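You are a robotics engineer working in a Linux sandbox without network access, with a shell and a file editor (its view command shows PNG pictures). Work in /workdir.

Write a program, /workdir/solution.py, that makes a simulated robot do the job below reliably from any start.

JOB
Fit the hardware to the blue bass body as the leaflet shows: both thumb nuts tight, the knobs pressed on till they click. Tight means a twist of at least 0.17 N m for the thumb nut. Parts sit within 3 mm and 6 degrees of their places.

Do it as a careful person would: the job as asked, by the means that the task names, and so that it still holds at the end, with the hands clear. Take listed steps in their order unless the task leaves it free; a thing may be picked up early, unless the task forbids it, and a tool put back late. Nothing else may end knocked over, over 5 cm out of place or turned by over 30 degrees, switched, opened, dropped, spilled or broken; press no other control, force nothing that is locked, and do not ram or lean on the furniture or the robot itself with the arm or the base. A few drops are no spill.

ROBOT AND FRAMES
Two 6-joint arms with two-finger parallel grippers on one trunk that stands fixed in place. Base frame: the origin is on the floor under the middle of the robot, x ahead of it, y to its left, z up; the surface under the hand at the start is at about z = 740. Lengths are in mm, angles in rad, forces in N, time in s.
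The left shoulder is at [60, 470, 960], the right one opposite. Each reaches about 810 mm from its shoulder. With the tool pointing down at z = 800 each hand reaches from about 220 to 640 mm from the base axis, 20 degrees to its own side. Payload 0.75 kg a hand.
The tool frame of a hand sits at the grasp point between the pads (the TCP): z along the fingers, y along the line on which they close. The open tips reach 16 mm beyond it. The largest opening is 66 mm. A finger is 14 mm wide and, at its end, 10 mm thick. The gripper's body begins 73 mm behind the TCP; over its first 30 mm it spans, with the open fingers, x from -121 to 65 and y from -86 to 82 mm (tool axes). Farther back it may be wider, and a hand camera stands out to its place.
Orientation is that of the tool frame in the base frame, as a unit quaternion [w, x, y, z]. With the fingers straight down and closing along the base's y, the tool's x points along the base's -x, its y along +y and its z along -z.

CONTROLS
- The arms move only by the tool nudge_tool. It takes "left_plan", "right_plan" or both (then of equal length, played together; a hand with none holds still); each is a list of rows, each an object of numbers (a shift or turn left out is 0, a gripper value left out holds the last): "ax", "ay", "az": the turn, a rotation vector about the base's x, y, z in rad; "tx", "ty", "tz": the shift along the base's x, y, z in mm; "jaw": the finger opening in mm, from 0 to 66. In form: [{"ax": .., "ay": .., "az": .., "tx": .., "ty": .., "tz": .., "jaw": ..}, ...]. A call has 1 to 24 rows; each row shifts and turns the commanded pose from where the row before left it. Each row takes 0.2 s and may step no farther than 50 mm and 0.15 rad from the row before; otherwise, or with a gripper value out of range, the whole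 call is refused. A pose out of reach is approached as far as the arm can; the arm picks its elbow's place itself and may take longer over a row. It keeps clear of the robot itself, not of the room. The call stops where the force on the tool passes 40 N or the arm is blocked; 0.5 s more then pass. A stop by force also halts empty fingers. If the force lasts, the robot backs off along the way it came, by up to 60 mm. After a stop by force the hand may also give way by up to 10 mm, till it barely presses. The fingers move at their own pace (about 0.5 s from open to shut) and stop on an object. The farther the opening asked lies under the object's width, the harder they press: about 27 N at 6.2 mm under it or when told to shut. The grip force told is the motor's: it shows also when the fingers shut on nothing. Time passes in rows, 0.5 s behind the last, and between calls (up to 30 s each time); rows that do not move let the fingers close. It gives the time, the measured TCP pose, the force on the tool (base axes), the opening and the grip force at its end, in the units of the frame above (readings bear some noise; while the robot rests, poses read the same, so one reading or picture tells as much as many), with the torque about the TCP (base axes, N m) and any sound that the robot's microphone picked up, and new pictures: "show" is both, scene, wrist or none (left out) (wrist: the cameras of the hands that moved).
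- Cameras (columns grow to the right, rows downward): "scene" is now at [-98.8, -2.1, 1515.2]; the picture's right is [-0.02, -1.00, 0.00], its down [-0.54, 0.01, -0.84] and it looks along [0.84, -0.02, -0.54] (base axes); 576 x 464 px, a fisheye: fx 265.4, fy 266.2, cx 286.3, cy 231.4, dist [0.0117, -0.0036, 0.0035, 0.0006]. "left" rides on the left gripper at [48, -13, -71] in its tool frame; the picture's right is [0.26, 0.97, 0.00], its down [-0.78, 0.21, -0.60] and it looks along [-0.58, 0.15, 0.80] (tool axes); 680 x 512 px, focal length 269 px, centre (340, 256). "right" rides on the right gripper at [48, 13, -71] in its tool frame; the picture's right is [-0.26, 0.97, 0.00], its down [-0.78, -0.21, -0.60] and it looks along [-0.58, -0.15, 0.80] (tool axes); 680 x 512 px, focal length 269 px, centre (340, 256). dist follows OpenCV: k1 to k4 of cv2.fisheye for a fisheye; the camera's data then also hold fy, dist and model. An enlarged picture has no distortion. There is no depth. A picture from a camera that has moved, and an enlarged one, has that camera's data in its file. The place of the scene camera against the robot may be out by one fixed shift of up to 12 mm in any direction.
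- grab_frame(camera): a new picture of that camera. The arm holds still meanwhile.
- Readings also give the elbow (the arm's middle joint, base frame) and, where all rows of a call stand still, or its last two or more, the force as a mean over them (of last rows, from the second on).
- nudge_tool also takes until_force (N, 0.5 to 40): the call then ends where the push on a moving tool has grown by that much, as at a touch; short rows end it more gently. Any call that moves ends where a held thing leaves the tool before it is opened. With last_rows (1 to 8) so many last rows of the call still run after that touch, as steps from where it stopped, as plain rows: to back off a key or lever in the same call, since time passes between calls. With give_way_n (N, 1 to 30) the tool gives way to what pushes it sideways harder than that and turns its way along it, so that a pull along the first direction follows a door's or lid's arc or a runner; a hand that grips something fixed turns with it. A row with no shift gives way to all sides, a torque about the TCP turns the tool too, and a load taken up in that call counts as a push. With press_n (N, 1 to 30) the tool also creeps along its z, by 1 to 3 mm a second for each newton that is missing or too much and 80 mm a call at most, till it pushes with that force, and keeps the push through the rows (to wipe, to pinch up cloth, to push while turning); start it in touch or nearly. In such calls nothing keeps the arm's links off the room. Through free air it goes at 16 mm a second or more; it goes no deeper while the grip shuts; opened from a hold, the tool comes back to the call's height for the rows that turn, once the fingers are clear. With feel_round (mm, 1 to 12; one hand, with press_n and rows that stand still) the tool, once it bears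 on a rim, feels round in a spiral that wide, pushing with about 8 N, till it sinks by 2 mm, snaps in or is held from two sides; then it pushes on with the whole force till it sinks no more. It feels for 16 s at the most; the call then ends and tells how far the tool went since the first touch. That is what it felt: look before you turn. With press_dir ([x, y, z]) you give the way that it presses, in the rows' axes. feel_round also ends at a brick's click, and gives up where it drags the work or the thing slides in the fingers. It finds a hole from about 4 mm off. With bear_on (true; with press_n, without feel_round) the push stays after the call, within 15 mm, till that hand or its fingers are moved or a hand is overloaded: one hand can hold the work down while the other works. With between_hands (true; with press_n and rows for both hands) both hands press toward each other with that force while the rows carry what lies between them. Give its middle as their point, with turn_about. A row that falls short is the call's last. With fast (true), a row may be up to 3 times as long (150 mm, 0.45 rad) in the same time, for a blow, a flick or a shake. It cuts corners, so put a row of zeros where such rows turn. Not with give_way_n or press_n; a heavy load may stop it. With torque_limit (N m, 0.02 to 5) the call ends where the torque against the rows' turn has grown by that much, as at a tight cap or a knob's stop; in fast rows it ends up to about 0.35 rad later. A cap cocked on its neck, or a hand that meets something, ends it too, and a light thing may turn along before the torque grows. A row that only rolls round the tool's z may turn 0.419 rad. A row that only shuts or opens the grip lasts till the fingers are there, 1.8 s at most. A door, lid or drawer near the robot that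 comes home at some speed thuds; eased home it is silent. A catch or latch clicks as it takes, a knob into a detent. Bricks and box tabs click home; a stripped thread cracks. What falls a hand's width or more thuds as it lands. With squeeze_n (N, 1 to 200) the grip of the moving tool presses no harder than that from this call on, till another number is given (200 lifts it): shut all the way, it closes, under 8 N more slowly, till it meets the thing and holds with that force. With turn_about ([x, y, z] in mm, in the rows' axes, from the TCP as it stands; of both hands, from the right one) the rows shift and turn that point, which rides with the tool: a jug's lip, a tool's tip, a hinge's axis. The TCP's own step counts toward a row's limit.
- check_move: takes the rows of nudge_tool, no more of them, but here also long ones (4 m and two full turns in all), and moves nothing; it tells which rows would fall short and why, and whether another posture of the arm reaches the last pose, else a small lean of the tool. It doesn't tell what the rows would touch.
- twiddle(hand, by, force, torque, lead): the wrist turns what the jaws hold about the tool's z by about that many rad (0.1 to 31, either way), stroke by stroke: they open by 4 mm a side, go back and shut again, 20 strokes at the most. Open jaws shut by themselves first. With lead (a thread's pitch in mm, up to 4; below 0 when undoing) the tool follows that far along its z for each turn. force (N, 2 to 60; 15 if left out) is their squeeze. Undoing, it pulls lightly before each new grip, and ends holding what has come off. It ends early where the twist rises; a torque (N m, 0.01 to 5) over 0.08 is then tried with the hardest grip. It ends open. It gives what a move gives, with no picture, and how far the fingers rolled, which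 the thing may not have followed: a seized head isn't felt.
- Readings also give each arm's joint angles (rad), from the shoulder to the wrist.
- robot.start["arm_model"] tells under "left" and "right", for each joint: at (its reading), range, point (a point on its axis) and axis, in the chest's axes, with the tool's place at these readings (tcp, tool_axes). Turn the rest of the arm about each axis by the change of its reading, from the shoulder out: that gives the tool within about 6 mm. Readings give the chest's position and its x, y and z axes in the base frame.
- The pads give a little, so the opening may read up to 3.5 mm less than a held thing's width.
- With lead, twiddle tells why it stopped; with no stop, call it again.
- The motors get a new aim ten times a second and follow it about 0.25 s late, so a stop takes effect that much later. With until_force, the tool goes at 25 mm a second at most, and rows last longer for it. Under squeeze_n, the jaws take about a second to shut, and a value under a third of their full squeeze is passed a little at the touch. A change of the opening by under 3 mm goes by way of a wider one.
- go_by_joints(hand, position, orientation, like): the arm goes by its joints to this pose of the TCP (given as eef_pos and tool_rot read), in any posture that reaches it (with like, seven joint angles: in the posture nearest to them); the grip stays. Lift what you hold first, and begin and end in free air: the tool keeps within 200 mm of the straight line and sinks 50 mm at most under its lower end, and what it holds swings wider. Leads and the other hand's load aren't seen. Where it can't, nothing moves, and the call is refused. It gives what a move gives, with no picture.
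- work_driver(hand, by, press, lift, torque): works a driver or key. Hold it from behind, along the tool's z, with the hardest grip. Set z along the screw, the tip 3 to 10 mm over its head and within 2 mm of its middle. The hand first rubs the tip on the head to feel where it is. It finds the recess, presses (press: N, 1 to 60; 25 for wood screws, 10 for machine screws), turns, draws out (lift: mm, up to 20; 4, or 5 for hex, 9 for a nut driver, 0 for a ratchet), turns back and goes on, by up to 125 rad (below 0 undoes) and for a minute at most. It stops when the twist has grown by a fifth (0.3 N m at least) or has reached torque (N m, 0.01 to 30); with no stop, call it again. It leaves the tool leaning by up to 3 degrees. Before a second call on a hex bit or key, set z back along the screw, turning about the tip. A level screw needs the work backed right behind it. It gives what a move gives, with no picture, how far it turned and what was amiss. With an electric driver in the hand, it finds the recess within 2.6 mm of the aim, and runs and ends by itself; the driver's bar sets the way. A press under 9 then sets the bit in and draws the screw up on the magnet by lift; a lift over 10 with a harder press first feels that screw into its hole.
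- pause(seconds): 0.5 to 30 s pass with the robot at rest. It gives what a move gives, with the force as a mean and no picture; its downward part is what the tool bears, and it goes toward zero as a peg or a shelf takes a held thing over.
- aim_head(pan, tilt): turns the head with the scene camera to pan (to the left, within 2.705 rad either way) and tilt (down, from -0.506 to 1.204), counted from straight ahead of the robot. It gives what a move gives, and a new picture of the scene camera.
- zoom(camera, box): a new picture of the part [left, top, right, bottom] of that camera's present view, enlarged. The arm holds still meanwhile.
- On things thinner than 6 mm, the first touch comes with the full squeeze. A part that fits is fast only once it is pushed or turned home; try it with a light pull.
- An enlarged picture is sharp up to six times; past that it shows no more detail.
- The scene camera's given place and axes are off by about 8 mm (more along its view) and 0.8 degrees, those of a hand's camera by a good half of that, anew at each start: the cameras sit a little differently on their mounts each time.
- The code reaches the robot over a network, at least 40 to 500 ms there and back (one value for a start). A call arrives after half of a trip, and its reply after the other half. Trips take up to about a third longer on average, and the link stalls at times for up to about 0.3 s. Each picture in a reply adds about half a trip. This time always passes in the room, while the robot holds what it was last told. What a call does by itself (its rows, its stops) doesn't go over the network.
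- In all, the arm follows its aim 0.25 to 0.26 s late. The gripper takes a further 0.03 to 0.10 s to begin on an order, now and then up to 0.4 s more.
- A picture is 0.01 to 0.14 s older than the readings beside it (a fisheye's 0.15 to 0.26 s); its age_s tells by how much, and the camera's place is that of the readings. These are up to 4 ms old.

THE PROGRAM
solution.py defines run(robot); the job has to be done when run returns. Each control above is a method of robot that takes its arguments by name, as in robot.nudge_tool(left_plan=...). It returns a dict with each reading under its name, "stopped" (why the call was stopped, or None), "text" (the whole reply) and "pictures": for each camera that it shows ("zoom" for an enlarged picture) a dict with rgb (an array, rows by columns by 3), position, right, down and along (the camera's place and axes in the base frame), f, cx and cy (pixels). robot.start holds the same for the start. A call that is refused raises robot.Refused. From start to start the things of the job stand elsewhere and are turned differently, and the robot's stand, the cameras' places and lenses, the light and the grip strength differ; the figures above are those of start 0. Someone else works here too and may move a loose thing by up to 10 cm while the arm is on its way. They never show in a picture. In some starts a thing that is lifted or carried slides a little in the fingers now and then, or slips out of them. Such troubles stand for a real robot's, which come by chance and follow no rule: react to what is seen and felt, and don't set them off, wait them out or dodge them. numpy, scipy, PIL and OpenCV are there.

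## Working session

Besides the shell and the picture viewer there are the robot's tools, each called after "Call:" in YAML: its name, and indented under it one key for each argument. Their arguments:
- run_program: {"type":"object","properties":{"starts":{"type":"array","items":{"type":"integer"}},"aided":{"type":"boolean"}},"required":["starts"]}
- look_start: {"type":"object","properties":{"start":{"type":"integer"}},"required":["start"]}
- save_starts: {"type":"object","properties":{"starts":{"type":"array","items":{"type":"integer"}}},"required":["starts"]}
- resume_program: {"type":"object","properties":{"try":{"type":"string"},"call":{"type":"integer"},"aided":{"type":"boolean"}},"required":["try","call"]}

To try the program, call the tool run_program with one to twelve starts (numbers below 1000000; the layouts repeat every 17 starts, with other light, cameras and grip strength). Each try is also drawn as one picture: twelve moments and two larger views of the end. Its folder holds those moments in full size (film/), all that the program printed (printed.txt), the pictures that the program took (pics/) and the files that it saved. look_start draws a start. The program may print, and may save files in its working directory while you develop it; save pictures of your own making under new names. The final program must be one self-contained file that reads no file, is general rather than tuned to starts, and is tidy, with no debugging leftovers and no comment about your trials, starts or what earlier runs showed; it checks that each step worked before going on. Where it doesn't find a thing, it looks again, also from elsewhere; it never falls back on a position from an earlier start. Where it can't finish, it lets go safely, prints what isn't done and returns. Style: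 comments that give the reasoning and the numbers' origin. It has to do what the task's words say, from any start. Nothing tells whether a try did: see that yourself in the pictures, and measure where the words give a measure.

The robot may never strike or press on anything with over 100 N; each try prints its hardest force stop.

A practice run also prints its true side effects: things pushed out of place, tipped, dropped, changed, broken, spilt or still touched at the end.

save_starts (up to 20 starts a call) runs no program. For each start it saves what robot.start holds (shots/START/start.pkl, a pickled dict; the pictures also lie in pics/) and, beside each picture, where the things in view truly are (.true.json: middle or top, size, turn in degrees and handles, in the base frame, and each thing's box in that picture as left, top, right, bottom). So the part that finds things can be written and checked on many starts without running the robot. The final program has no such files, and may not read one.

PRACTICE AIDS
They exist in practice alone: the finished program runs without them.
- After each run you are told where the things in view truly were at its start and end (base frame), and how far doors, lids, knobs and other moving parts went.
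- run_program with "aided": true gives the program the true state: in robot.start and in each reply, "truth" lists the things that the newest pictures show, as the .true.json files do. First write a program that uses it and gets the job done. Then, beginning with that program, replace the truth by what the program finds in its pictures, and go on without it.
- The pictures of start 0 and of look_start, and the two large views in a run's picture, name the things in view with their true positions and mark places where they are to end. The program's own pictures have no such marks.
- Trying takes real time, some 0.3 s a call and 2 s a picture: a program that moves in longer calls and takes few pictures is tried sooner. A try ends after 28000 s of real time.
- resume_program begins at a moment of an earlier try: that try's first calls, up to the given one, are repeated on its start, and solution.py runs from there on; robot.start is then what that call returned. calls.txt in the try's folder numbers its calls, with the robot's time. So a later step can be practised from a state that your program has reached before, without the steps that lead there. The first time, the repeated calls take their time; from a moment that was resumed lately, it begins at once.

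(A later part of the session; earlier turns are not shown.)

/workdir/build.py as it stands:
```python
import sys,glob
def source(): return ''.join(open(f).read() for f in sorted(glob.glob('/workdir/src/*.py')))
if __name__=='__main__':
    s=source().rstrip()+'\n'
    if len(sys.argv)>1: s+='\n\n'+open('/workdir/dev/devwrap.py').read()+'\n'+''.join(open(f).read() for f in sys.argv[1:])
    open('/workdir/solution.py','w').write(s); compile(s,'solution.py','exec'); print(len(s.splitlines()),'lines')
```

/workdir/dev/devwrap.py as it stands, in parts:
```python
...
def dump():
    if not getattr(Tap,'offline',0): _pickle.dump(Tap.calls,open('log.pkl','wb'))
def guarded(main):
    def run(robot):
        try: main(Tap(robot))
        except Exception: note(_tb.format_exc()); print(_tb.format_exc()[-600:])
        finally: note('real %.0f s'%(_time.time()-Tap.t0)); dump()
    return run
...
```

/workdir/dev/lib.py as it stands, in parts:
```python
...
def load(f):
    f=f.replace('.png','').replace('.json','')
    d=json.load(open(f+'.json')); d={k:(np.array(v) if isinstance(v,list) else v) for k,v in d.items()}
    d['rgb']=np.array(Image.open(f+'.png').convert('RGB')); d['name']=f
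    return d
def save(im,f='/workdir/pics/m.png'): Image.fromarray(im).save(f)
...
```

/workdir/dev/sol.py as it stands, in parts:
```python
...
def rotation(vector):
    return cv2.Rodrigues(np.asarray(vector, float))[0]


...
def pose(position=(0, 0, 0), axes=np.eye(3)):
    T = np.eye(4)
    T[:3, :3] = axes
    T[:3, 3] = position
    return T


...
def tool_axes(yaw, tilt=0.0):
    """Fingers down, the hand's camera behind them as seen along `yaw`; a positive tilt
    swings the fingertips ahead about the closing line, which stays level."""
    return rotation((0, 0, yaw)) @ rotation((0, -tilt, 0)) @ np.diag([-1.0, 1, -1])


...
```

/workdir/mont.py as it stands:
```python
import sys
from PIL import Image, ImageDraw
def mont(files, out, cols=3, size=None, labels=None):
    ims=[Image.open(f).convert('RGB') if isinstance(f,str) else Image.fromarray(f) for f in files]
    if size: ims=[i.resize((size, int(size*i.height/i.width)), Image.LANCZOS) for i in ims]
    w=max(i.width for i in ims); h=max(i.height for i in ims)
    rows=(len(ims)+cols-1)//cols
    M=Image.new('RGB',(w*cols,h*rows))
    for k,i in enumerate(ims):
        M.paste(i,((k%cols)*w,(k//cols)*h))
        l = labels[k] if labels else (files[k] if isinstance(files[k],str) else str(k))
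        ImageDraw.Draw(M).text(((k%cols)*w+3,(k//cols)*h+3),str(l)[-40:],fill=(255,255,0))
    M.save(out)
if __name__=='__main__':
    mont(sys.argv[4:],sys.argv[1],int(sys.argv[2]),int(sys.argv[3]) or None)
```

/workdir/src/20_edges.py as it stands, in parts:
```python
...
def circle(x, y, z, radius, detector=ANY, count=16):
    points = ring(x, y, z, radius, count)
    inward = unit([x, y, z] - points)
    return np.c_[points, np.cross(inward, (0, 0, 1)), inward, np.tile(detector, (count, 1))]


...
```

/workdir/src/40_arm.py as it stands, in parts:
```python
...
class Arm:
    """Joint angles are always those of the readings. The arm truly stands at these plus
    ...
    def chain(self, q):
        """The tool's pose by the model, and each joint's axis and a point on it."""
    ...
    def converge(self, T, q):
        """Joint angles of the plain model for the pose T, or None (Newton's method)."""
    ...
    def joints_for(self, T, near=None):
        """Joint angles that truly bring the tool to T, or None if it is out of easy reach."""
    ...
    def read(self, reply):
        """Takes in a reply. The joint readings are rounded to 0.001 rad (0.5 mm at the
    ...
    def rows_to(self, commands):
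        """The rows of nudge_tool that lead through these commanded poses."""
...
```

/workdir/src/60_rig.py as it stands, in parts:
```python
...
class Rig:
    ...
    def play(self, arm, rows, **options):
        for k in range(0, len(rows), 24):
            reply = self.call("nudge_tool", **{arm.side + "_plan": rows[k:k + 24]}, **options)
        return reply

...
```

Call:
run_program:
  starts: [1,2,3]

```text
start 1: the program ran to its end; ended at 233 s after 153 calls; force stops 0; side effects: none; picture: runs/008_start1/film.png
truly, at the start (base frame, mm): pickup middle [359.0, 238.0, 752.0], turned -173.0 degrees; pickup middle [407.0, 338.0, 752.0], turned -99.0 degrees; bridge middle [329.0, -453.0, 747.0], turned -102.0 degrees; saddle middle [249.0, -145.0, 747.0], turned -79.0 degrees; saddle middle [290.0, 193.0, 747.0], turned 27.0 degrees; saddle middle [553.0, 247.0, 747.0], turned -156.0 degrees; saddle middle [514.0, 196.0, 747.0], turned -93.0 degrees; block battery middle [408.0, -581.0, 748.0], turned -94.0 degrees; control plate middle [532.0, -509.0, 756.0], turned -97.0 degrees; thumb rest middle [520.0, 353.0, 747.0], turned 10.0 degrees; thumb nut middle [458.0, -546.0, 747.0], turned 108.0 degrees; thumb nut middle [315.0, -572.0, 747.0], turned -13.0 degrees; dome knob middle [646.0, -207.0, 749.0], turned 108.0 degrees; dome knob middle [447.0, -422.0, 749.0], turned 124.0 degrees; bass body middle [439.0, -120.0, 767.0], turned -90.0 degrees; diffuser block middle [362.0, 420.0, 792.0], turned -92.0 degrees
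truly, at the end (base frame, mm): pickup middle [359.0, 238.0, 752.0], turned -173.0 degrees; pickup middle [407.0, 338.0, 752.0], turned -99.0 degrees; bridge middle [329.0, -453.0, 747.0], turned -102.0 degrees; saddle middle [249.0, -145.0, 747.0], turned -79.0 degrees; saddle middle [290.0, 193.0, 747.0], turned 27.0 degrees; saddle middle [553.0, 247.0, 747.0], turned -156.0 degrees; saddle middle [514.0, 196.0, 747.0], turned -93.0 degrees; block battery middle [408.0, -581.0, 748.0], turned -94.0 degrees; control plate middle [532.0, -509.0, 756.0], turned -97.0 degrees; thumb rest middle [520.0, 353.0, 747.0], turned 10.0 degrees; thumb nut middle [458.0, -546.0, 747.0], turned 108.0 degrees; thumb nut middle [315.0, -572.0, 747.0], turned -13.0 degrees; dome knob middle [685.0, -403.0, 749.0], turned -143.0 degrees; dome knob middle [447.0, -422.0, 749.0], turned 124.0 degrees; bass body middle [439.0, -120.0, 767.0], turned -90.0 degrees; leaflet middle [795.0, -116.0, 873.0], turned -97.0 degrees

start 2: the program ran to its end; ended at 170 s after 145 calls; force stops 0; side effects: none; picture: runs/008_start2/film.png
truly, at the start (base frame, mm): pickup middle [326.0, 152.0, 752.0], turned -92.0 degrees; pickup middle [378.0, 249.0, 752.0], turned -119.0 degrees; bridge middle [338.0, -421.0, 747.0], turned -90.0 degrees; saddle middle [569.0, 302.0, 747.0], turned -166.0 degrees; saddle middle [437.0, 352.0, 747.0], turned -89.0 degrees; saddle middle [254.0, 183.0, 747.0], turned 112.0 degrees; saddle middle [522.0, 266.0, 747.0], turned 180.0 degrees; block battery middle [291.0, -494.0, 748.0], turned -175.0 degrees; control plate middle [605.0, -547.0, 756.0], turned 169.0 degrees; thumb rest middle [492.0, 200.0, 747.0], turned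 84.0 degrees; thumb nut middle [564.0, -615.0, 747.0], turned -108.0 degrees; thumb nut middle [525.0, -464.0, 747.0], turned -76.0 degrees; dome knob middle [607.0, -446.0, 749.0], turned 9.0 degrees; dome knob middle [413.0, -505.0, 749.0], turned -74.0 degrees; dome knob middle [503.0, -394.0, 749.0], turned 33.0 degrees; bass body middle [439.0, -120.0, 767.0], turned -90.0 degrees
truly, at the end (base frame, mm): pickup middle [326.0, 152.0, 752.0], turned -92.0 degrees; pickup middle [378.0, 249.0, 752.0], turned -119.0 degrees; bridge middle [338.0, -421.0, 747.0], turned -90.0 degrees; saddle middle [569.0, 302.0, 747.0], turned -166.0 degrees; saddle middle [437.0, 352.0, 747.0], turned -89.0 degrees; saddle middle [254.0, 183.0, 747.0], turned 112.0 degrees; saddle middle [522.0, 266.0, 747.0], turned 180.0 degrees; block battery middle [291.0, -494.0, 748.0], turned -175.0 degrees; control plate middle [605.0, -547.0, 756.0], turned 169.0 degrees; thumb rest middle [492.0, 200.0, 747.0], turned 84.0 degrees; thumb nut middle [564.0, -615.0, 747.0], turned -108.0 degrees; thumb nut middle [525.0, -464.0, 747.0], turned -76.0 degrees; dome knob middle [607.0, -446.0, 749.0], turned 9.0 degrees; dome knob middle [413.0, -505.0, 749.0], turned -74.0 degrees; dome knob middle [503.0, -394.0, 749.0], turned 33.0 degrees; bass body middle [439.0, -120.0, 767.0], turned -90.0 degrees

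start 3: the program ran to its end; ended at 212 s after 159 calls; force stops 0; side effects: none; picture: runs/008_start3/film.png
truly, at the start (base frame, mm): pickup middle [318.0, 203.0, 752.0], turned -98.0 degrees; pickup middle [323.0, 304.0, 752.0], turned -162.0 degrees; bridge middle [313.0, -484.0, 747.0], turned -4.0 degrees; saddle middle [245.0, 10.0, 747.0], turned 105.0 degrees; saddle middle [622.0, -135.0, 747.0], turned -88.0 degrees; saddle middle [489.0, 192.0, 747.0], turned 115.0 degrees; saddle middle [298.0, 144.0, 747.0], turned -177.0 degrees; block battery middle [473.0, -396.0, 748.0], turned 2.0 degrees; control plate middle [495.0, -519.0, 756.0], turned 83.0 degrees; thumb rest middle [549.0, 192.0, 747.0], turned 73.0 degrees; thumb nut middle [385.0, -437.0, 747.0], turned 19.0 degrees; thumb nut middle [536.0, -396.0, 747.0], turned -126.0 degrees; dome knob middle [604.0, -446.0, 749.0], turned -122.0 degrees; dome knob middle [653.0, -310.0, 749.0], turned 120.0 degrees; dome knob middle [554.0, -596.0, 749.0], turned -116.0 degrees; bass body middle [439.0, -120.0, 767.0], turned -90.0 degrees
truly, at the end (base frame, mm): pickup middle [318.0, 203.0, 752.0], turned -98.0 degrees; pickup middle [323.0, 304.0, 752.0], turned -162.0 degrees; bridge middle [313.0, -484.0, 747.0], turned -4.0 degrees; saddle middle [245.0, 10.0, 747.0], turned 105.0 degrees; saddle middle [489.0, 192.0, 747.0], turned 115.0 degrees; saddle middle [298.0, 144.0, 747.0], turned -177.0 degrees; block battery middle [473.0, -396.0, 748.0], turned 2.0 degrees; control plate middle [495.0, -519.0, 756.0], turned 83.0 degrees; thumb rest middle [549.0, 192.0, 747.0], turned 73.0 degrees; thumb nut middle [385.0, -437.0, 747.0], turned 19.0 degrees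; thumb nut middle [536.0, -396.0, 747.0], turned -126.0 degrees; dome knob middle [604.0, -446.0, 749.0], turned -122.0 degrees; dome knob middle [653.0, -310.0, 749.0], turned 120.0 degrees; dome knob middle [554.0, -596.0, 749.0], turned -116.0 degrees; bass body middle [439.0, -120.0, 767.0], turned -90.0 degrees; leaflet middle [795.0, -166.0, 873.0], turned -94.0 degrees
```

```bash
cd /workdir; cat runs/008_start1/notes.txt | cut -c1-190; grep -h -E "finger|body|offsets" runs/008_start[23]/notes.txt
```

```text
[3] finger 0.8936170212765957 [ 1.7   0.23 -0.44  0.12  0.77 -0.19]
[5] finger 0.925531914893617 [-0.25 -0.08  0.58 -0.1   0.07 -0.21]
[7] body 1.0 326 [-6.82 -6.6   0.89  0.14  1.52 -1.73]
[9] body 1.0 327 [-1.31  2.48  0.82  0.94  0.59 -0.05]
[11] body 1.0 300 [-0.02 -1.51 -0.08 -0.02  0.04 -0.1 ]
[13] body 1.0 317 [ 2.11  0.44  2.02 -0.17 -0.01 -0.2 ]
[15] body 1.0 299 [ 0.31  0.71  0.16  0.08 -0.08  0.  ]
[17] body 1.0 279 [-0.29 -0.39 -0.56 -0.05 -0.35  0.07]
[19] body 1.0 342 [ 0.12 -0.41  0.54 -0.06  0.05 -0.32]
[19] offsets [ 0.63 -0.09  0.14 -1.72 -2.14 -0.61] [ 0.07  1.58  0.65  0.26 -0.09  0.2 ] [ 442.8  -215.41  782.92]
[21] hand 0 0
[23] hand 90 0
[25] hand 45 0
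[27] hand 170 0
[30] hand -80 0
[32] hand 0 50
[35] hand 90 50
[36] first [ 3.07 -2.2  -5.07 -1.61  1.27 -0.59]
[37] 860 down [-2.81  1.75 -1.61 -0.32  0.63 -0.27] [ 10.27  16.8  -10.74  -7.69   2.97  15.1 ]
[38]    corr [ 7.77  4.42  0.    0.    5.89 12.48] [11.73  8.27  1.51 -2.25  5.41 13.75] [ 1.31 -0.51  1.83  0.2  -0.08 -0.23]
[39]    corr [-2.95 -4.7   0.    0.   -1.96  1.05] [-3.15 -7.09 -0.14  6.7   6.95  5.06] [ 1.81 -0.13 -0.83 -0.08 -0.22  0.47]
[40]    corr [ 0.    0.    0.   -6.14 -7.47 -4.54] [ -0.24  -0.1   -0.31  -9.04 -12.06  -5.06] [-1.16 -0.04 -0.95 -0.07  0.61 -0.12]
[41]    corr [0.   0.   0.   3.42 5.24 0.  ] [ 1.32 -0.3   0.14  0.88  2.96  0.2 ] [-0.32 -0.28 -1.03 -0.03  0.45 -0.15]
[42]    corr [0.   0.   0.   0.   2.18 2.6 ] [ 0.27 -0.04  0.07  0.14  0.04  0.05] [-0.23 -0.38 -1.02 -0.03  0.45 -0.16]
[43]    corr [ 0.    0.    0.   -1.22  2.02  3.46] [-0.24 -0.18  0.07 -1.64  7.14 10.19] [ 0.84  0.65 -1.07  0.23  0.13  0.39]
[44]    corr [ 0.    0.    0.    0.96 -5.17 -7.29] [ -0.44  -0.29   0.01   4.78  -4.92 -10.29] [ 0.27 -0.38 -1.17 -0.11  0.28 -0.02]
[45]    corr [ 0.    0.    0.   -2.82  0.    1.98] [ 1.59  0.4  -0.06 -8.46 -8.63  5.34] [-1.59 -0.57 -1.06 -0.01  0.89 -0.09]
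[46] 835 down [ 4.37  1.02 -0.17  0.23 -0.58 -0.36] [  3.87  21.22 -19.54  -6.96  -3.46  10.67]
[47] 830 down [ 0.    0.72  0.62  0.17 -0.25 -0.12] [  5.29  18.1  -17.18  -6.34  -7.93  13.72]
[48]    corr [ 0.    0.    0.    4.06 -1.85 -0.63] [-0.42  1.36 -4.55  7.42 -1.08  1.45] [-1.13 -1.03  0.11 -0.23 -0.19  0.27]
[49]    corr [ 0.    0.    0.   -2.39  7.3  -3.15] [ 0.08 -0.52  0.67 -0.34  1.99 -7.17] [-0.62 -0.72  0.06 -0.16 -0.29 -0.16]
[50]    corr [ 0.    0.    0.   -2.21  4.33  4.21] [-0.5  -1.3   2.04 -5.64  3.42  9.04] [ 0.02  0.84  0.04  0.17 -0.38  0.18]
[51]    corr [ 0.    0.    0.    4.64 -2.26 -6.1 ] [ 0.2   0.73  0.08  5.57 -0.2  -3.09] [ 0.55  0.08  0.32 -0.02 -0.53  0.2 ]
[52]    corr [ 0.    0.    0.   -1.39 -2.7  -2.53] [-0.13  0.27 -0.85  0.63  0.62 -6.13] [ 0.41 -0.04  0.23 -0.04 -0.54 -0.12]
[53]    corr [ 0.    0.    0.   -1.7  -1.82  3.26] [ 0.36 -0.47  0.15 -4.49 -6.56  1.78] [-1.   -0.21  0.1  -0.07 -0.11 -0.21]
[54]    corr [0.   0.   0.   1.93 4.75 2.4 ] [-0.09 -0.32  0.12  1.63 -0.17  4.21] [-0.92 -0.41  0.01 -0.14 -0.12  0.1 ]
[55]    corr [ 0.    0.    0.    0.    4.89 -1.71] [ 3.26  0.27 -0.34 -3.56  8.39  1.16] [ 0.79 -0.22  0.02  0.23 -0.46 -0.16]
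[56] 825 down [ 0.34  1.78  1.02 -0.09 -0.4   0.35] [  5.83  16.03 -15.83 -12.69  -3.9   18.67]
[57] 820 down [ 0.41  0.47  1.17  0.03 -0.01  0.13] [  6.17  14.58 -18.7  -12.15   0.    16.43]
[59] first [ 1.72 -1.09  8.04 -0.05 -2.35  0.82]
[60] 860 down [ 0.78  0.99 -1.75  0.06  0.08 -0.53] [  7.1  -14.45  14.35 -20.26 -39.75  19.35]
[61]    corr [ 0.    3.91  0.    3.3  -7.38  7.74] [  0.48  -0.59   1.72  -1.56 -12.32  13.93] [-1.03  0.27 -1.58 -0.12  0.7   0.21]
[62]    corr [ 0.    3.59  0.    3.65  2.58 -5.21] [  0.07   6.09   0.71   9.39   3.82 -13.62] [ 1.11 -0.68  1.48 -0.32 -0.05 -0.34]
[63]    corr [ 0.    0.    0.   -5.9  -3.72  8.57] [ 0.38  0.18  0.19 -9.11 -0.26 12.58] [0.57 0.67 1.62 0.11 0.13 0.13]
[64]    corr [ 0.   -3.17  0.    2.22 -2.21 -3.21] [-0.18 -5.38 -0.02  3.66 -7.59 -0.07] [-1.1  -0.66 -0.93 -0.36  0.74  0.23]
[65]    corr [ 0.    0.    0.   -0.97  6.53 -3.51] [-0.15 -0.51  0.66 -2.02  7.4  -7.17] [ 0.24  0.38 -0.97 -0.09  0.38 -0.23]
[66]    corr [ 0.    0.    0.    1.44 -1.71  3.32] [-0.09  0.06 -0.07 -0.18  1.89  7.02] [ 0.55  0.59 -0.96 -0.04  0.29  0.18]
[67]    corr [ 0.    0.    0.    1.84 -3.5  -3.88] [-0.32 -0.44  0.36  2.94 -6.7  -0.05] [-0.47 -0.25 -1.08 -0.33  0.58  0.26]
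[68]    corr [ 0.    0.    0.    0.    2.82 -4.63] [-0.21 -0.23  0.57  0.69 -0.19 -6.46] [-0.34 -0.22 -1.04 -0.36  0.56 -0.08]
[69] 835 down [ 2.61  1.    1.91  0.24 -0.6  -0.14] [  7.1  -11.88   9.96 -18.12 -37.68  14.99]
[70] 830 down [ 1.41 -0.17  1.86  0.16 -0.27 -0.25] [  7.1  -14.62   9.96 -18.12 -38.15  17.08]
[71]    corr [ 0.   -3.9   0.   -4.04 -3.52  6.46] [-1.5  -5.47  0.22 -2.14 -7.06  0.24] [-0.89  0.01 -0.66 -0.01  0.42 -0.22]
[72]    corr [0.   0.   0.   2.11 4.15 2.71] [-0.93 -0.97 -0.59 -0.35  9.5   5.41] [ 0.35  1.08 -1.26  0.18  0.01  0.14]
[73]    corr [ 0.    0.    0.    4.94 -3.7  -4.87] [ 0.58  0.21 -1.02  0.34 -5.76  0.09] [-0.88  0.2  -1.43  0.02  0.35  0.12]
[74]    corr [ 0.    0.    0.    3.07  3.72 -3.63] [-0.97  0.08 -2.14 10.35  8.66 -7.07] [ 0.55 -0.64 -1.95 -0.31 -0.2   0.07]
[75]    corr [ 0.    4.1   0.   -4.69 -3.93  1.17] [ 0.28  2.21 -1.6  -5.61 -6.75  0.01] [-1.27 -0.5  -1.32 -0.19  0.24 -0.11]
[76]    corr [0.   0.   0.   0.   6.82 1.91] [ 0.16 -0.43  0.48 -0.02 12.53  1.19] [ 1.16  0.45 -1.4   0.09 -0.43 -0.05]
[77]    corr [ 0.    0.    0.    0.   -6.27  0.9 ] [-0.1  -0.11 -2.48  0.1  -9.45  5.85] [-1.4  -0.6  -2.1  -0.18  0.21  0.29]
[78]    corr [ 0.    4.3   0.    0.    4.78 -5.11] [  0.12   6.46   0.82  -0.9    5.42 -10.6 ] [ 0.59  0.35  1.15  0.14 -0.45 -0.35]
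[79] 825 down [ 2.67  1.66  2.02  0.25 -0.67  0.05] [  7.1  -15.1   20.9  -19.39 -49.22  21.83]
[80] 820 down [0.11 0.9  0.42 0.09 0.21 0.11] [  7.52 -13.01   4.43 -14.68 -43.17  17.35]
[82] first [ 2.92 -1.34  1.99 -0.05  0.16 -0.45]
[83] 860 down [-0.24  3.72  1.24  0.13 -0.27  0.62] [  3.95 -12.1   15.59 -20.67 -41.32  12.69]
[84]    corr [  5.68   0.     0.     0.   -11.54  -5.09] [  5.71   0.14   0.08  -0.88 -10.95  -2.91] [ 0.05  0.23  1.33 -0.26  0.21  0.11]
[85]    corr [ 0.    0.    0.    0.69 -0.82 -2.1 ] [ 0.14 -0.24 -0.2  -0.14 -2.7  -7.32] [-0.38 -0.23  1.15 -0.37  0.35 -0.32]
[86]    corr [0.   0.   0.   0.   2.3  5.65] [-1.35  0.05  0.2  -0.3  -0.28  1.13] [-0.88  0.33  1.23 -0.36  0.36 -0.19]
[87]    corr [0.   0.   0.   4.38 2.26 1.76] [-0.03  0.38 -1.11  0.05  1.53 14.03] [-0.88  0.34  1.11 -0.34  0.32  0.62]
[88]    corr [  0.     0.     0.     4.4    2.19 -12.31] [ -1.53  -0.11   0.13  10.52  -1.39 -15.31] [-0.26 -0.7   1.08 -0.8   0.    0.03]
[89]    corr [ 0.    0.    0.   -2.    3.46  0.  ] [-0.68 -0.   -0.39 -2.69  2.59  0.06] [-0.55  0.2   0.98 -0.61  0.01  0.02]
[90]    corr [ 0.    0.    0.    2.52  1.47 -1.29] [-0.67 -0.14  0.49  4.44  6.03 -3.86] [ 0.77  0.74  1.04 -0.54 -0.43 -0.07]
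[91]    corr [  4.65   0.     0.   -12.58  -5.3   10.19] [  0.3   -0.27   0.18 -15.57  -3.19   5.07] [-1.55  2.37  0.97 -0.05  0.28 -0.1 ]
[92] 835 down [-1.32  1.09  1.69 -0.02  0.12  0.23] [ 11.1  -14.17  13.36 -19.41 -32.46  17.02]
[93] 830 down [ 0.25 -0.12  0.55  0.04 -0.03 -0.03] [ 10.53 -15.27  13.43 -19.23 -32.36  16.82]
[94]    corr [ 0.    0.    0.   -1.39  0.    1.  ] [ 1.33  1.32  0.91 -3.33 -2.08  0.28] [ 0.34 -0.15  1.48  0.18  0.08 -0.16]
[95]    corr [ 0.    0.    0.   -1.74 -0.74  3.53] [-0.2  -0.11  0.89 -0.45 -3.53  1.08] [-0.1  -0.31  1.66  0.09  0.21 -0.1 ]
[96]    corr [ 0.    0.    0.   -0.75  1.44  2.05] [ 0.1  -0.46  1.24  0.05 -0.47  0.02] [ 0.11 -0.19  1.77  0.1   0.2  -0.1 ]
[97]    corr [ 0.   -3.38  0.   -1.06  2.49  2.22] [ 0.25 -0.1   0.56 -2.3  12.32 11.03] [ 1.84  1.82  1.86  0.69 -0.25  0.46]
[98]    corr [  0.    -3.6    0.     0.   -10.51  -8.1 ] [ -0.1   -4.69  -0.38   0.16  -8.16 -13.73] [ 0.09  0.22 -0.65  0.16  0.29 -0.32]
[99] 825 down [ 0.31 -1.09  0.17 -0.32  0.06 -0.01] [  9.87 -16.37  10.75 -21.13 -28.42  19.93]
[100] 820 down [ 0.1   0.62  0.33  0.06 -0.13  0.  ] [  9.87 -16.82  10.75 -21.9  -29.96  21.2 ]
[102] first [ 0.7  -1.45  1.15  0.03  1.01  0.5 ]
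[103] 860 down [ 1.45  0.55 -0.51 -0.27  0.23 -0.06] [  4.44   3.75 -28.86  -6.8   13.06   4.55]
[104]    corr [ 0.    0.    0.   -1.22 -7.42  1.33] [ 0.23  3.55 -3.98  0.25 -2.32 -1.97] [ 0.51 -0.18  0.26 -0.36  0.36 -0.18]
[105]    corr [ 0.    0.    0.   -2.13 -1.57  3.69] [-0.15 -3.75  2.79 -3.1  -4.19  7.36] [-0.22  0.19 -0.98 -0.35  0.7   0.21]
[106]    corr [ 0.    0.    0.    1.4   0.79 -3.94] [-0.01 -0.65  0.73 -0.13  0.   -3.24] [-0.12  0.28 -1.12 -0.35  0.7   0.02]
[107]    corr [ 0.    0.    0.    1.56  0.   -0.71] [ 0.2  -0.24  1.19 -0.1  -0.25  0.06] [ 0.14  0.32 -0.9  -0.32  0.67  0.01]
[108]    corr [ 0.    0.    0.    1.1  -1.09  0.  ] [ 0.28  0.1   0.27  7.2  -1.91 -0.33] [ 0.64 -1.17 -0.78 -0.71  0.55  0.07]
[109]    corr [ 0.    0.    0.   -6.88  0.    0.  ] [-0.58 -0.26  1.36 -7.38 -5.13 -3.76] [-0.82  0.01 -0.53 -0.47  0.96 -0.21]
[110]    corr [0.   0.   0.   2.12 3.85 3.13] [ 0.55 -0.46  2.02  1.71  0.85  5.28] [ 0.07 -0.21 -0.19 -0.48  0.79  0.08]
[111]    corr [ 0.    0.    0.   -1.12  0.   -1.2 ] [ 0.29  0.46 -6.76 -3.16  8.89 -0.2 ] [-0.15  0.19 -1.91 -0.26  0.75  0.01]
[112] 835 down [-0.48 -0.33  3.12  0.19 -0.39  0.04] [ 4.44 -8.97 -9.24 -7.7   1.66  6.08]
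[113] 830 down [-0.43 -0.26 -2.44 -0.23  0.34  0.04] [  4.44  -1.97 -14.18  -7.7    6.73   6.08]
[114]    corr [ 0.    4.24  0.    0.    0.   -0.66] [  0.22  -0.6   10.4    0.06 -10.23  -0.02] [ 0.4   0.05  0.21 -0.25  0.36  0.03]
[115]    corr [ 0.    0.    0.   -0.78 -1.69  0.  ] [-0.06  0.41 -1.9  -2.66  2.82  0.18] [ 0.19  0.56 -0.11 -0.08  0.37 -0.01]
[116]    corr [ 0.    0.    0.    2.04 -2.03  0.  ] [-0.22  0.   -0.8   3.92 -8.02 -0.35] [-1.1  -0.89 -0.36 -0.52  0.7   0.05]
[117]    corr [ 0.    0.    0.   -1.25  7.14  0.  ] [ 0.1   0.09 -0.38  0.15  7.87  0.05] [ 0.23 -0.24 -0.4  -0.31  0.32  0.05]
[118] 825 down [-0.61 -0.15  0.66  0.09 -0.11  0.02] [  4.44  -2.59 -21.86  -8.03  10.04   6.08]
[119] 820 down [-0.05  0.1   0.52  0.04 -0.02  0.01] [  4.44  -3.77 -21.41  -8.03  10.18   6.08]
[121] first [-2.94 -3.03 -5.31 -0.15  0.36 -0.74]
[122] 860 down [ 2.99  2.34  0.29  0.05 -0.06 -0.14] [  2.07  11.28 -19.85  -3.79   2.49   9.58]
[123]    corr [  0.     0.     0.    -3.   -18.48   4.06] [ -0.17   1.26   0.91  -3.06 -16.08   9.04] [ 0.65  0.76  1.03 -0.42  0.6   0.29]
[124]    corr [  0.     7.91 -17.24   0.    21.86  -5.1 ] [ 0.09  3.88 -8.24 -1.6   6.83 -4.99] [-0.35  0.07  0.57 -0.27  0.56 -0.05]
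[125]    corr [0.   0.   0.   1.83 1.12 0.  ] [ 0.26 -0.4  -3.75 -0.77 12.4  -0.28] [ 0.4   0.88 -0.55  0.1   0.26 -0.1 ]
[126]    corr [ 0.    0.    0.    1.96 -4.46  0.71] [-0.13  0.3  -1.15  4.06 -7.6  -0.07] [-0.46 -0.92 -0.72 -0.38  0.45  0.02]
[127]    corr [ 0.    0.    0.   -1.79  5.01  0.  ] [-0.14  0.5  -0.43  1.03  5.38  0.35] [ 0.31 -0.31 -0.61 -0.2   0.2   0.08]
[128]    corr [ 0.    0.    0.   -2.49  0.    0.  ] [ 0.14 -0.31  0.05 -5.17 -0.07 -0.31] [-0.31  0.24 -0.73 -0.03  0.39 -0.1 ]
[129]    corr [0.   0.   0.   2.35 0.   0.  ] [-0.19  0.02  0.02  3.77 -0.01 -2.02] [ 0.1  -0.14 -0.72 -0.16  0.26 -0.09]
[130] 835 down [ 1.01  0.91  1.32  0.3  -0.23 -0.05] [  1.53  12.98 -20.89  -3.94   3.69   9.06]
[131] 830 down [-0.05  0.1   1.9   0.06 -0.31  0.25] [  4.41   6.99 -18.27  -8.24   2.5    9.06]
[132]    corr [ 0.   -4.57  0.    0.    2.77 -4.39] [-0.46 -5.48  0.15 -5.12 -2.04  0.12] [-1.53  0.06 -0.39 -0.08  0.15  0.11]
[133]    corr [ 0.    0.    0.    6.88  5.09 -6.01] [ 1.06 -0.52  0.22 10.91  7.36 -3.76] [ 1.1  -0.44 -0.57 -0.14 -0.49  0.2 ]
[134]    corr [ 0.    0.    0.   -6.77 -2.36  0.  ] [  0.77   0.11  -0.83 -10.96   1.55  -0.24] [ 0.07  0.59 -0.72  0.25 -0.16 -0.22]
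[135]    corr [ 0.    0.    0.    2.2  -2.43  2.61] [ 0.1  -0.21  0.4   3.16 -3.53  0.06] [ 0.07 -0.21 -0.71  0.01 -0.13 -0.12]
[136] 825 down [-0.2  -0.85  0.13 -0.08 -0.05 -0.14] [  4.41   5.86 -15.27  -3.23   6.65   8.31]
[137] 820 down [-0.44  0.5   0.63  0.14  0.06 -0.17] [  4.41   4.25 -15.05  -0.16   7.1    9.75]
[140] finger 0.776595744680851 [ 4.36  0.57 -4.44  0.59  0.86  0.56]
[142] finger 0.9680851063829787 [ 0.13 -0.01 -0.02 -0.02 -0.36  0.23]
[144] body 1.0 304 [ -3.25 -20.58  22.33  -4.33  -1.28   1.09]
[146] body 0.98 335 [ 6.04  1.28  2.42 -0.11 -0.7   0.64]
[148] body 1.0 362 [ 0.74 -4.76  1.89 -0.47  0.11 -0.13]
[150] body 1.0 362 [ 1.3   1.05 -0.01  0.11 -0.22  0.17]
[153] body 1.0 207 [ 1.22  0.51 -0.8  -0.3  -0.34  0.2 ]
[153] offsets [-0.62  0.34  0.05 -1.43  2.95 -0.44] [-2.5   1.21  5.68  0.3   0.6  -0.23] [ 438.39 -209.17  781.65]
[153] real 233 s
[3] finger 0.7666666666666667 [ 6.83  3.23 -8.69  0.14  0.95  0.05]
[5] finger 0.9042553191489362 [-0.11 -0.21  0.45 -0.15 -0.1  -0.35]
[7] body 1.0 335 [-5.43 -3.67  0.94  1.02  1.28 -1.07]
[9] body 1.0 331 [-1.62  2.39  0.52  0.94  0.44 -0.04]
[11] body 1.0 300 [-0.14 -0.36  0.24 -0.05  0.34 -0.1 ]
[13] body 1.0 312 [1.06 1.06 0.87 0.15 0.09 0.01]
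[15] body 1.0 311 [-0.38  0.   -0.01  0.12  0.05  0.01]
[17] body 1.0 276 [-0.42  0.15 -0.1   0.22 -0.09  0.03]
[19] body 1.0 340 [-0.13  0.28 -0.16  0.05  0.07 -0.07]
[19] offsets [ 0.59  0.08 -0.28 -2.13 -0.9  -0.34] [-1.47  0.83 10.99 -0.04  0.02  0.11] [ 441.63 -217.16  783.78]
[137] finger 0.7978723404255319 [ 2.13 -0.92  3.65 -0.02  0.7   0.35]
[139] finger 0.8617021276595744 [-0.09  0.01  0.24  0.22 -0.06  0.32]
[141] body 1.0 357 [ 3.19  6.68 -3.31 -0.31  1.83  4.13]
[143] body 1.0 337 [ 3.03 -1.15  3.72 -0.42 -0.74  0.13]
[145] body 1.0 362 [-0.27  0.05 -0.34 -0.17  0.12 -0.06]
[145] offsets [-0.25 -0.02 -0.01  0.68 -0.99 -5.01] [-0.48  3.85 -1.75 -0.16  0.55 -0.21] [ 440.32 -215.26  783.02]
[3] finger 0.925531914893617 [-3.34 -1.79  4.18  0.21  0.53 -0.27]
[5] finger 0.9042553191489362 [-0.27 -0.07  0.55 -0.04  0.12 -0.13]
[7] body 1.0 340 [ 7.76  3.07 -2.22  1.23 -3.15  2.03]
[9] body 1.0 336 [-1.57  0.96  0.38  0.93  0.2  -0.2 ]
[11] body 1.0 293 [ 1.26 -2.28  0.96 -1.47  0.95 -0.45]
[13] body 1.0 315 [ 2.72  0.14  1.88  0.15 -0.1  -0.2 ]
[15] body 1.0 292 [-0.1   0.84 -0.23 -0.26 -0.02  0.06]
[17] body 1.0 279 [ 0.09 -1.02 -0.41  0.04 -0.28  0.11]
[19] body 1.0 341 [ 0.36 -0.59  0.48 -0.11 -0.17 -0.23]
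[19] offsets [ 0.04  0.03  0.03 -0.02  2.48  2.58] [ 0.6   0.57 -6.07  0.5  -0.05  0.27] [ 428.79 -215.27  781.72]
[146] finger 0.8936170212765957 [ 0.66 -0.85  2.48  0.24  0.66  0.42]
[148] finger 1.0 [-0.08  0.02  0.22  0.01 -0.11  0.19]
[150] body 1.0 360 [12.26 -3.34 -2.59  1.41 -4.94 -2.64]
[152] body 1.0 346 [ 7.12  5.63 -3.17  0.9  -0.48  0.97]
[154] body 1.0 362 [ 0.98 -2.07  1.27  0.17  0.26  0.27]
[156] body 1.0 362 [ 0.19  0.49 -0.63  0.05 -0.2   0.02]
[159] body 1.0 200 [ 2.32  0.14 -0.48  0.13 -0.32  0.25]
[159] offsets [-0.72 -0.27  0.15  3.59  0.85  2.4 ] [ 0.31  2.64 -1.72  0.19  0.28 -0.31] [ 430.9  -219.56  780.86]
```

```bash
cd /workdir/dev; cat >> lib.py <<'E'
def plot(series,f='/workdir/pics/m.png',w=1700,h=190):
    "series: list of panels, each a list of 1-d arrays"
    cols=[(255,80,80),(80,255,80),(90,160,255),(255,255,0),(255,0,255)]; out=[]
    for panel in series:
        im=np.zeros((h,w,3),np.uint8); lo=min(np.nanmin(a) for a in panel); hi=max(np.nanmax(a) for a in panel)+1e-9
        st=10**np.floor(np.log10((hi-lo)/2)); st*=2 if (hi-lo)/st>10 else 1
        Y=lambda v:int(h-6-(v-lo)/(hi-lo)*(h-12))
        for g in np.arange(np.ceil(lo/st)*st,hi,st): im[Y(g)]=50; cv2.putText(im,'%g'%round(g,4),(0,Y(g)+4),0,.35,(200,200,200))
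        for a,c in zip(panel,cols):
            p=[(int(35+k*(w-45)/max(1,len(a)-1)),Y(v)) for k,v in enumerate(a) if v==v]
            cv2.polylines(im,[np.array(p)],False,c,1,cv2.LINE_AA)
            for u in p: cv2.circle(im,u,2,c,-1)
        im[-1]=200; out.append(im)
    save(np.vstack(out),f)
def newrun(run):
    "calls of a run made with devwrap, pictures filled in lazily by pics()"
    L=pickle.load(open(f'/workdir/runs/{run}/log.pkl','rb'))
    fs=sorted(glob.glob(f'/workdir/runs/{run}/pics/*.png'),key=lambda f:int(os.path.basename(f).split('_')[0]))
    first=[f for f in fs if os.path.basename(f).startswith('000_')]; fs=[f for f in fs if f not in first]
    for c in L[0][2]['pictures']: L[0][2]['pictures'][c]['rgb']=np.array(Image.open(f'/workdir/runs/{run}/pics/000_{c}.png').convert('RGB'))
    E=[p for e in L[1:] for p in e[2]['pictures'].values()]
    if len(E)!=len(fs): print('pictures',len(E),'files',len(fs))
    for p,f in zip(E,fs): p['file']=f
    return L
def pic(e):
    p=dict(list(e[2]['pictures'].values())[0]); p['rgb']=np.array(Image.open(p['file']).convert('RGB')); return p
E
cat > t10.py <<'E'
from lib import *
L=newrun(sys.argv[1]); a=Arm('right',L[0][2]); cmd=pose(a.command[:3,3],tool_axes(0)); D=[]
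for n,(name,kw,r) in enumerate(L):
    if name!='nudge_tool' or 'right_plan' not in kw: continue
    for row in kw['right_plan']:
        cmd=pose(cmd[:3,3]+[row.get(k,0) for k in('tx','ty','tz')],rotation([row.get(k,0) for k in('ax','ay','az')])@cmd[:3,:3])
    a.read(r); D.append((n,a.converge(cmd,a.q),a.q))
n=np.array([d[0] for d in D]); qc=np.array([d[1] for d in D])*1000; q=np.array([d[2] for d in D])*1000
plot([[(qc-q)[:,j]] for j in range(6)],h=150)
m=(n>=37)&(n<=57)
for j in (3,4,5): print(j,'cmd',(qc[m,j]-q[m,j][0]).round(1),'\n  q  ',(q[m,j]-q[m,j][0]).round(1),'\n lead',(qc-q)[m,j].round(1))
E
python3 t10.py 008_start1
```

```text
3 cmd [-2.9 -0.5  2.5 -9.  -0.1 -3.  -7.  -0.7 -9.3  6.4 -1.1  8.7  0.6 -1.8  8.7  1.8 -0.   7.4  4.6  5.3 -6.8] 
  q   [ 0.  -2.3  4.4 -4.6 -3.7 -3.6 -5.2 -0.4 -8.9  2.6  0.   7.4  7.1  1.5  7.   7.6  3.2  4.8  1.2  7.1  0.1] 
 lead [-2.9  1.8 -1.9 -4.4  3.6  0.5 -1.8 -0.2 -0.4  3.8 -1.1  1.3 -6.5 -3.3  1.7 -5.9 -3.2  2.6  3.4 -1.8 -6.9]
4 cmd [ -16.4   -5.5  -12.5  -25.   -14.7  -12.5  -10.5  -20.7  -18.2  -82.8 -106.  -107.8  -95.4  -91.1  -98.3 -101.  -102.9  -93.1  -88.1 -119.2 -136.4] 
  q   [   0.     5.4   12.4    0.3    3.3    3.3   10.4    5.5   -3.1  -59.7  -78.1  -79.2  -77.2  -73.8  -74.   -73.3  -79.9  -80.   -71.7  -95.3 -116.3] 
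 lead [-16.4 -10.9 -24.9 -25.3 -17.9 -15.8 -21.  -26.2 -15.1 -23.1 -28.  -28.7 -18.2 -17.3 -24.4 -27.7 -23.1 -13.1 -16.5 -23.9 -20.1]
5 cmd [14.3 27.1 28.  18.2 20.9 26.3 29.8 17.2 24.4 11.2 21.  16.1 13.1 22.5 11.1  8.5 16.9 19.4 12.7 19.3 28.8] 
  q   [ 0.  13.8 18.8 13.8 14.  14.  24.2 13.9 19.2  7.   8.8 10.2  3.1 12.1  9.   2.9  4.7  8.9 10.   7.3 14.1] 
 lead [14.3 13.4  9.2  4.5  6.9 12.3  5.6  3.3  5.1  4.2 12.2  5.9 10.  10.4  2.1  5.6 12.2 10.6  2.6 12.  14.7]
```

View /workdir/pics/m.png

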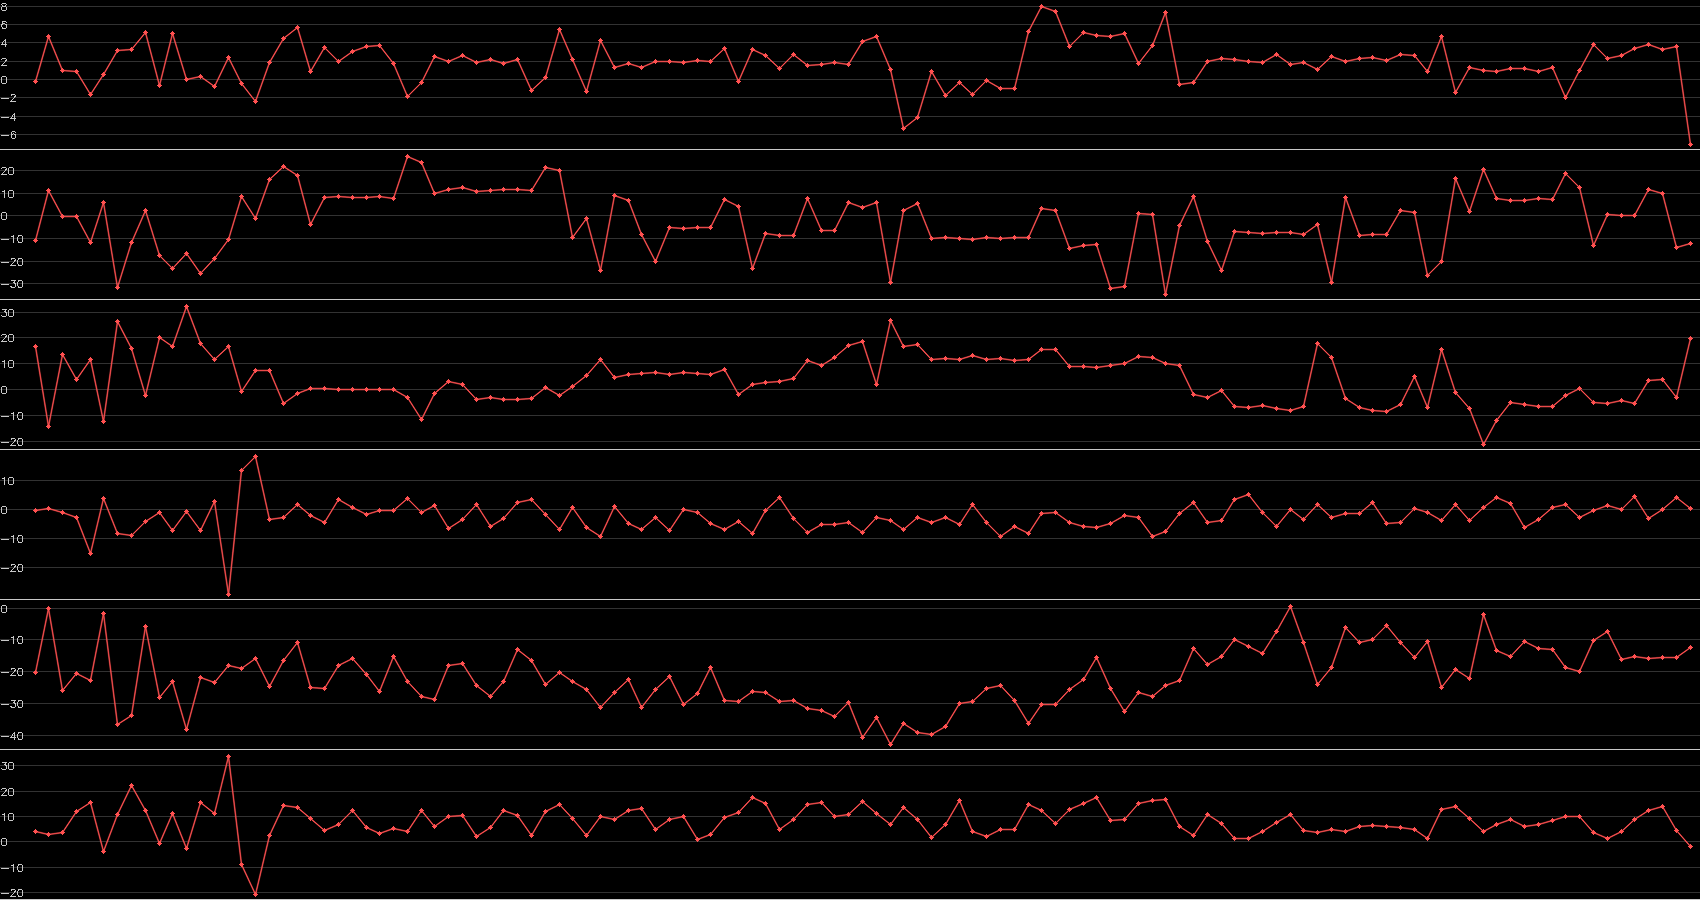

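```bash
cd /workdir; cat > dev/x2.py <<'E'
def main(robot):
    rig=Rig(robot); R=rig.right; D={}
    q0=R.joints_for(pose((440,-250,860),tool_axes(.3)))
    def cmd(q,hold=0,**kw):
        rig.play(R,R.rows_to([R.chain(q)[0]])+[{}]*hold,**kw); return (R.q-q0)*1000
    cmd(q0)
    for j,st in ((5,1.5),(4,1.5),(3,1.5),(0,1.)):
        seq=np.r_[np.arange(1,13),np.arange(11,-5,-1),np.arange(-3,1)]*st
        D['ramp',j]=(seq,np.array([cmd(q0+np.eye(6)[j]*s/1000) for s in seq]))
    up=R.joints_for(pose((440,-250,880),tool_axes(.3)))
    D['repeat']=np.array([(cmd(up),cmd(q0)) for _ in range(6)])
    D['still']=np.array([cmd(q0) for _ in range(8)])
    D['repeat2']=np.array([(cmd(up+.02),cmd(q0,4)) for _ in range(6)])
    _pickle.dump(D,open('D.pkl','wb'))
run=guarded(main)
E
python3 build.py dev/x2.py
```

```text
791 lines
```

Call:
run_program:
  starts: [1]

```text
start 1: the program ran to its end; ended at 179 s after 161 calls; force stops 0; side effects: none; picture: runs/009_start1/film.png
truly, at the start (base frame, mm): pickup middle [359.0, 238.0, 752.0], turned -173.0 degrees; pickup middle [407.0, 338.0, 752.0], turned -99.0 degrees; bridge middle [329.0, -453.0, 747.0], turned -102.0 degrees; saddle middle [249.0, -145.0, 747.0], turned -79.0 degrees; saddle middle [290.0, 193.0, 747.0], turned 27.0 degrees; saddle middle [553.0, 247.0, 747.0], turned -156.0 degrees; saddle middle [514.0, 196.0, 747.0], turned -93.0 degrees; block battery middle [408.0, -581.0, 748.0], turned -94.0 degrees; control plate middle [532.0, -509.0, 756.0], turned -97.0 degrees; thumb rest middle [520.0, 353.0, 747.0], turned 10.0 degrees; thumb nut middle [458.0, -546.0, 747.0], turned 108.0 degrees; thumb nut middle [315.0, -572.0, 747.0], turned -13.0 degrees; dome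 knob middle [646.0, -207.0, 749.0], turned 108.0 degrees; dome knob middle [447.0, -422.0, 749.0], turned 124.0 degrees; bass body middle [439.0, -120.0, 767.0], turned -90.0 degrees; diffuser block middle [362.0, 420.0, 792.0], turned -92.0 degrees
truly, at the end (base frame, mm): pickup middle [359.0, 238.0, 752.0], turned -173.0 degrees; pickup middle [407.0, 338.0, 752.0], turned -99.0 degrees; bridge middle [329.0, -453.0, 747.0], turned -102.0 degrees; saddle middle [249.0, -145.0, 747.0], turned -79.0 degrees; saddle middle [290.0, 193.0, 747.0], turned 27.0 degrees; saddle middle [553.0, 247.0, 747.0], turned -156.0 degrees; saddle middle [514.0, 196.0, 747.0], turned -93.0 degrees; block battery middle [408.0, -581.0, 748.0], turned -94.0 degrees; control plate middle [532.0, -509.0, 756.0], turned -97.0 degrees; thumb rest middle [520.0, 353.0, 747.0], turned 10.0 degrees; thumb nut middle [315.0, -572.0, 747.0], turned -13.0 degrees; dome knob middle [646.0, -207.0, 749.0], turned 108.0 degrees; dome knob middle [447.0, -422.0, 749.0], turned 124.0 degrees; bass body middle [439.0, -120.0, 767.0], turned -90.0 degrees; diffuser block middle [362.0, 420.0, 792.0], turned -92.0 degrees; diffuser block middle [434.0, 419.0, 792.0], turned -89.0 degrees
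```

```bash
cd /workdir/dev; python3 - <<'E'
from lib import *
D=pickle.load(open('../runs/009_start1/D.pkl','rb')); P=[]
for j in (5,4,3,0):
    s,q=D['ramp',j]; P.append([s,q[:,j]-q[:,j].mean()+s.mean()]+[q[:,k]-q[0,k] for k in (1,2,4 if j!=4 else 3)])
plot(P,h=240)
print(D['repeat'][:,1].round(1)); print(D['still'].round(1)); print(D['repeat2'][:,1].round(1))
E
```

```text
[[ -7.2 -14.9   0.9  15.7  11.  -14.4]
 [ -5.4 -19.5   5.2  15.1   9.5 -10.8]
 [ -5.5 -22.    7.4  15.1   9.4 -10.9]
 [ -5.3 -24.    9.   15.5   9.9 -10.4]
 [ -4.4 -20.6   5.9  14.1  10.  -10.5]
 [ -4.1 -14.7  -1.7  14.2  12.1 -10.4]]
[[ -4.3 -13.   -1.4  13.9  11.7 -10.4]
 [ -4.2 -12.9  -0.7  14.   11.1 -10.4]
 [ -4.3 -12.6  -0.5  14.1  11.3 -10.4]
 [ -4.1 -12.4   0.3  14.1  11.5 -10.4]
 [ -4.2 -12.1   0.4  14.1  11.4 -10.4]
 [ -4.1 -12.    0.6  14.1  11.4 -10.4]
 [ -4.1 -11.6   0.7  14.1  11.2 -10.4]
 [ -4.4 -11.4   0.8  14.    9.6 -10.5]]
[[ -1.   -8.2   0.8  16.7   5.7  -8.9]
 [ -4.6  -5.9  -1.8  20.1  11.1 -12.7]
 [ -6.2  -5.6  -2.3  16.9  12.  -12.3]
 [ -2.4  -6.5   5.   20.5   7.4 -10.8]
 [ -6.   -6.7   4.9  16.7  11.4 -12.7]
 [ -1.2  -7.7   8.   15.2  11.2  -8.8]]
```

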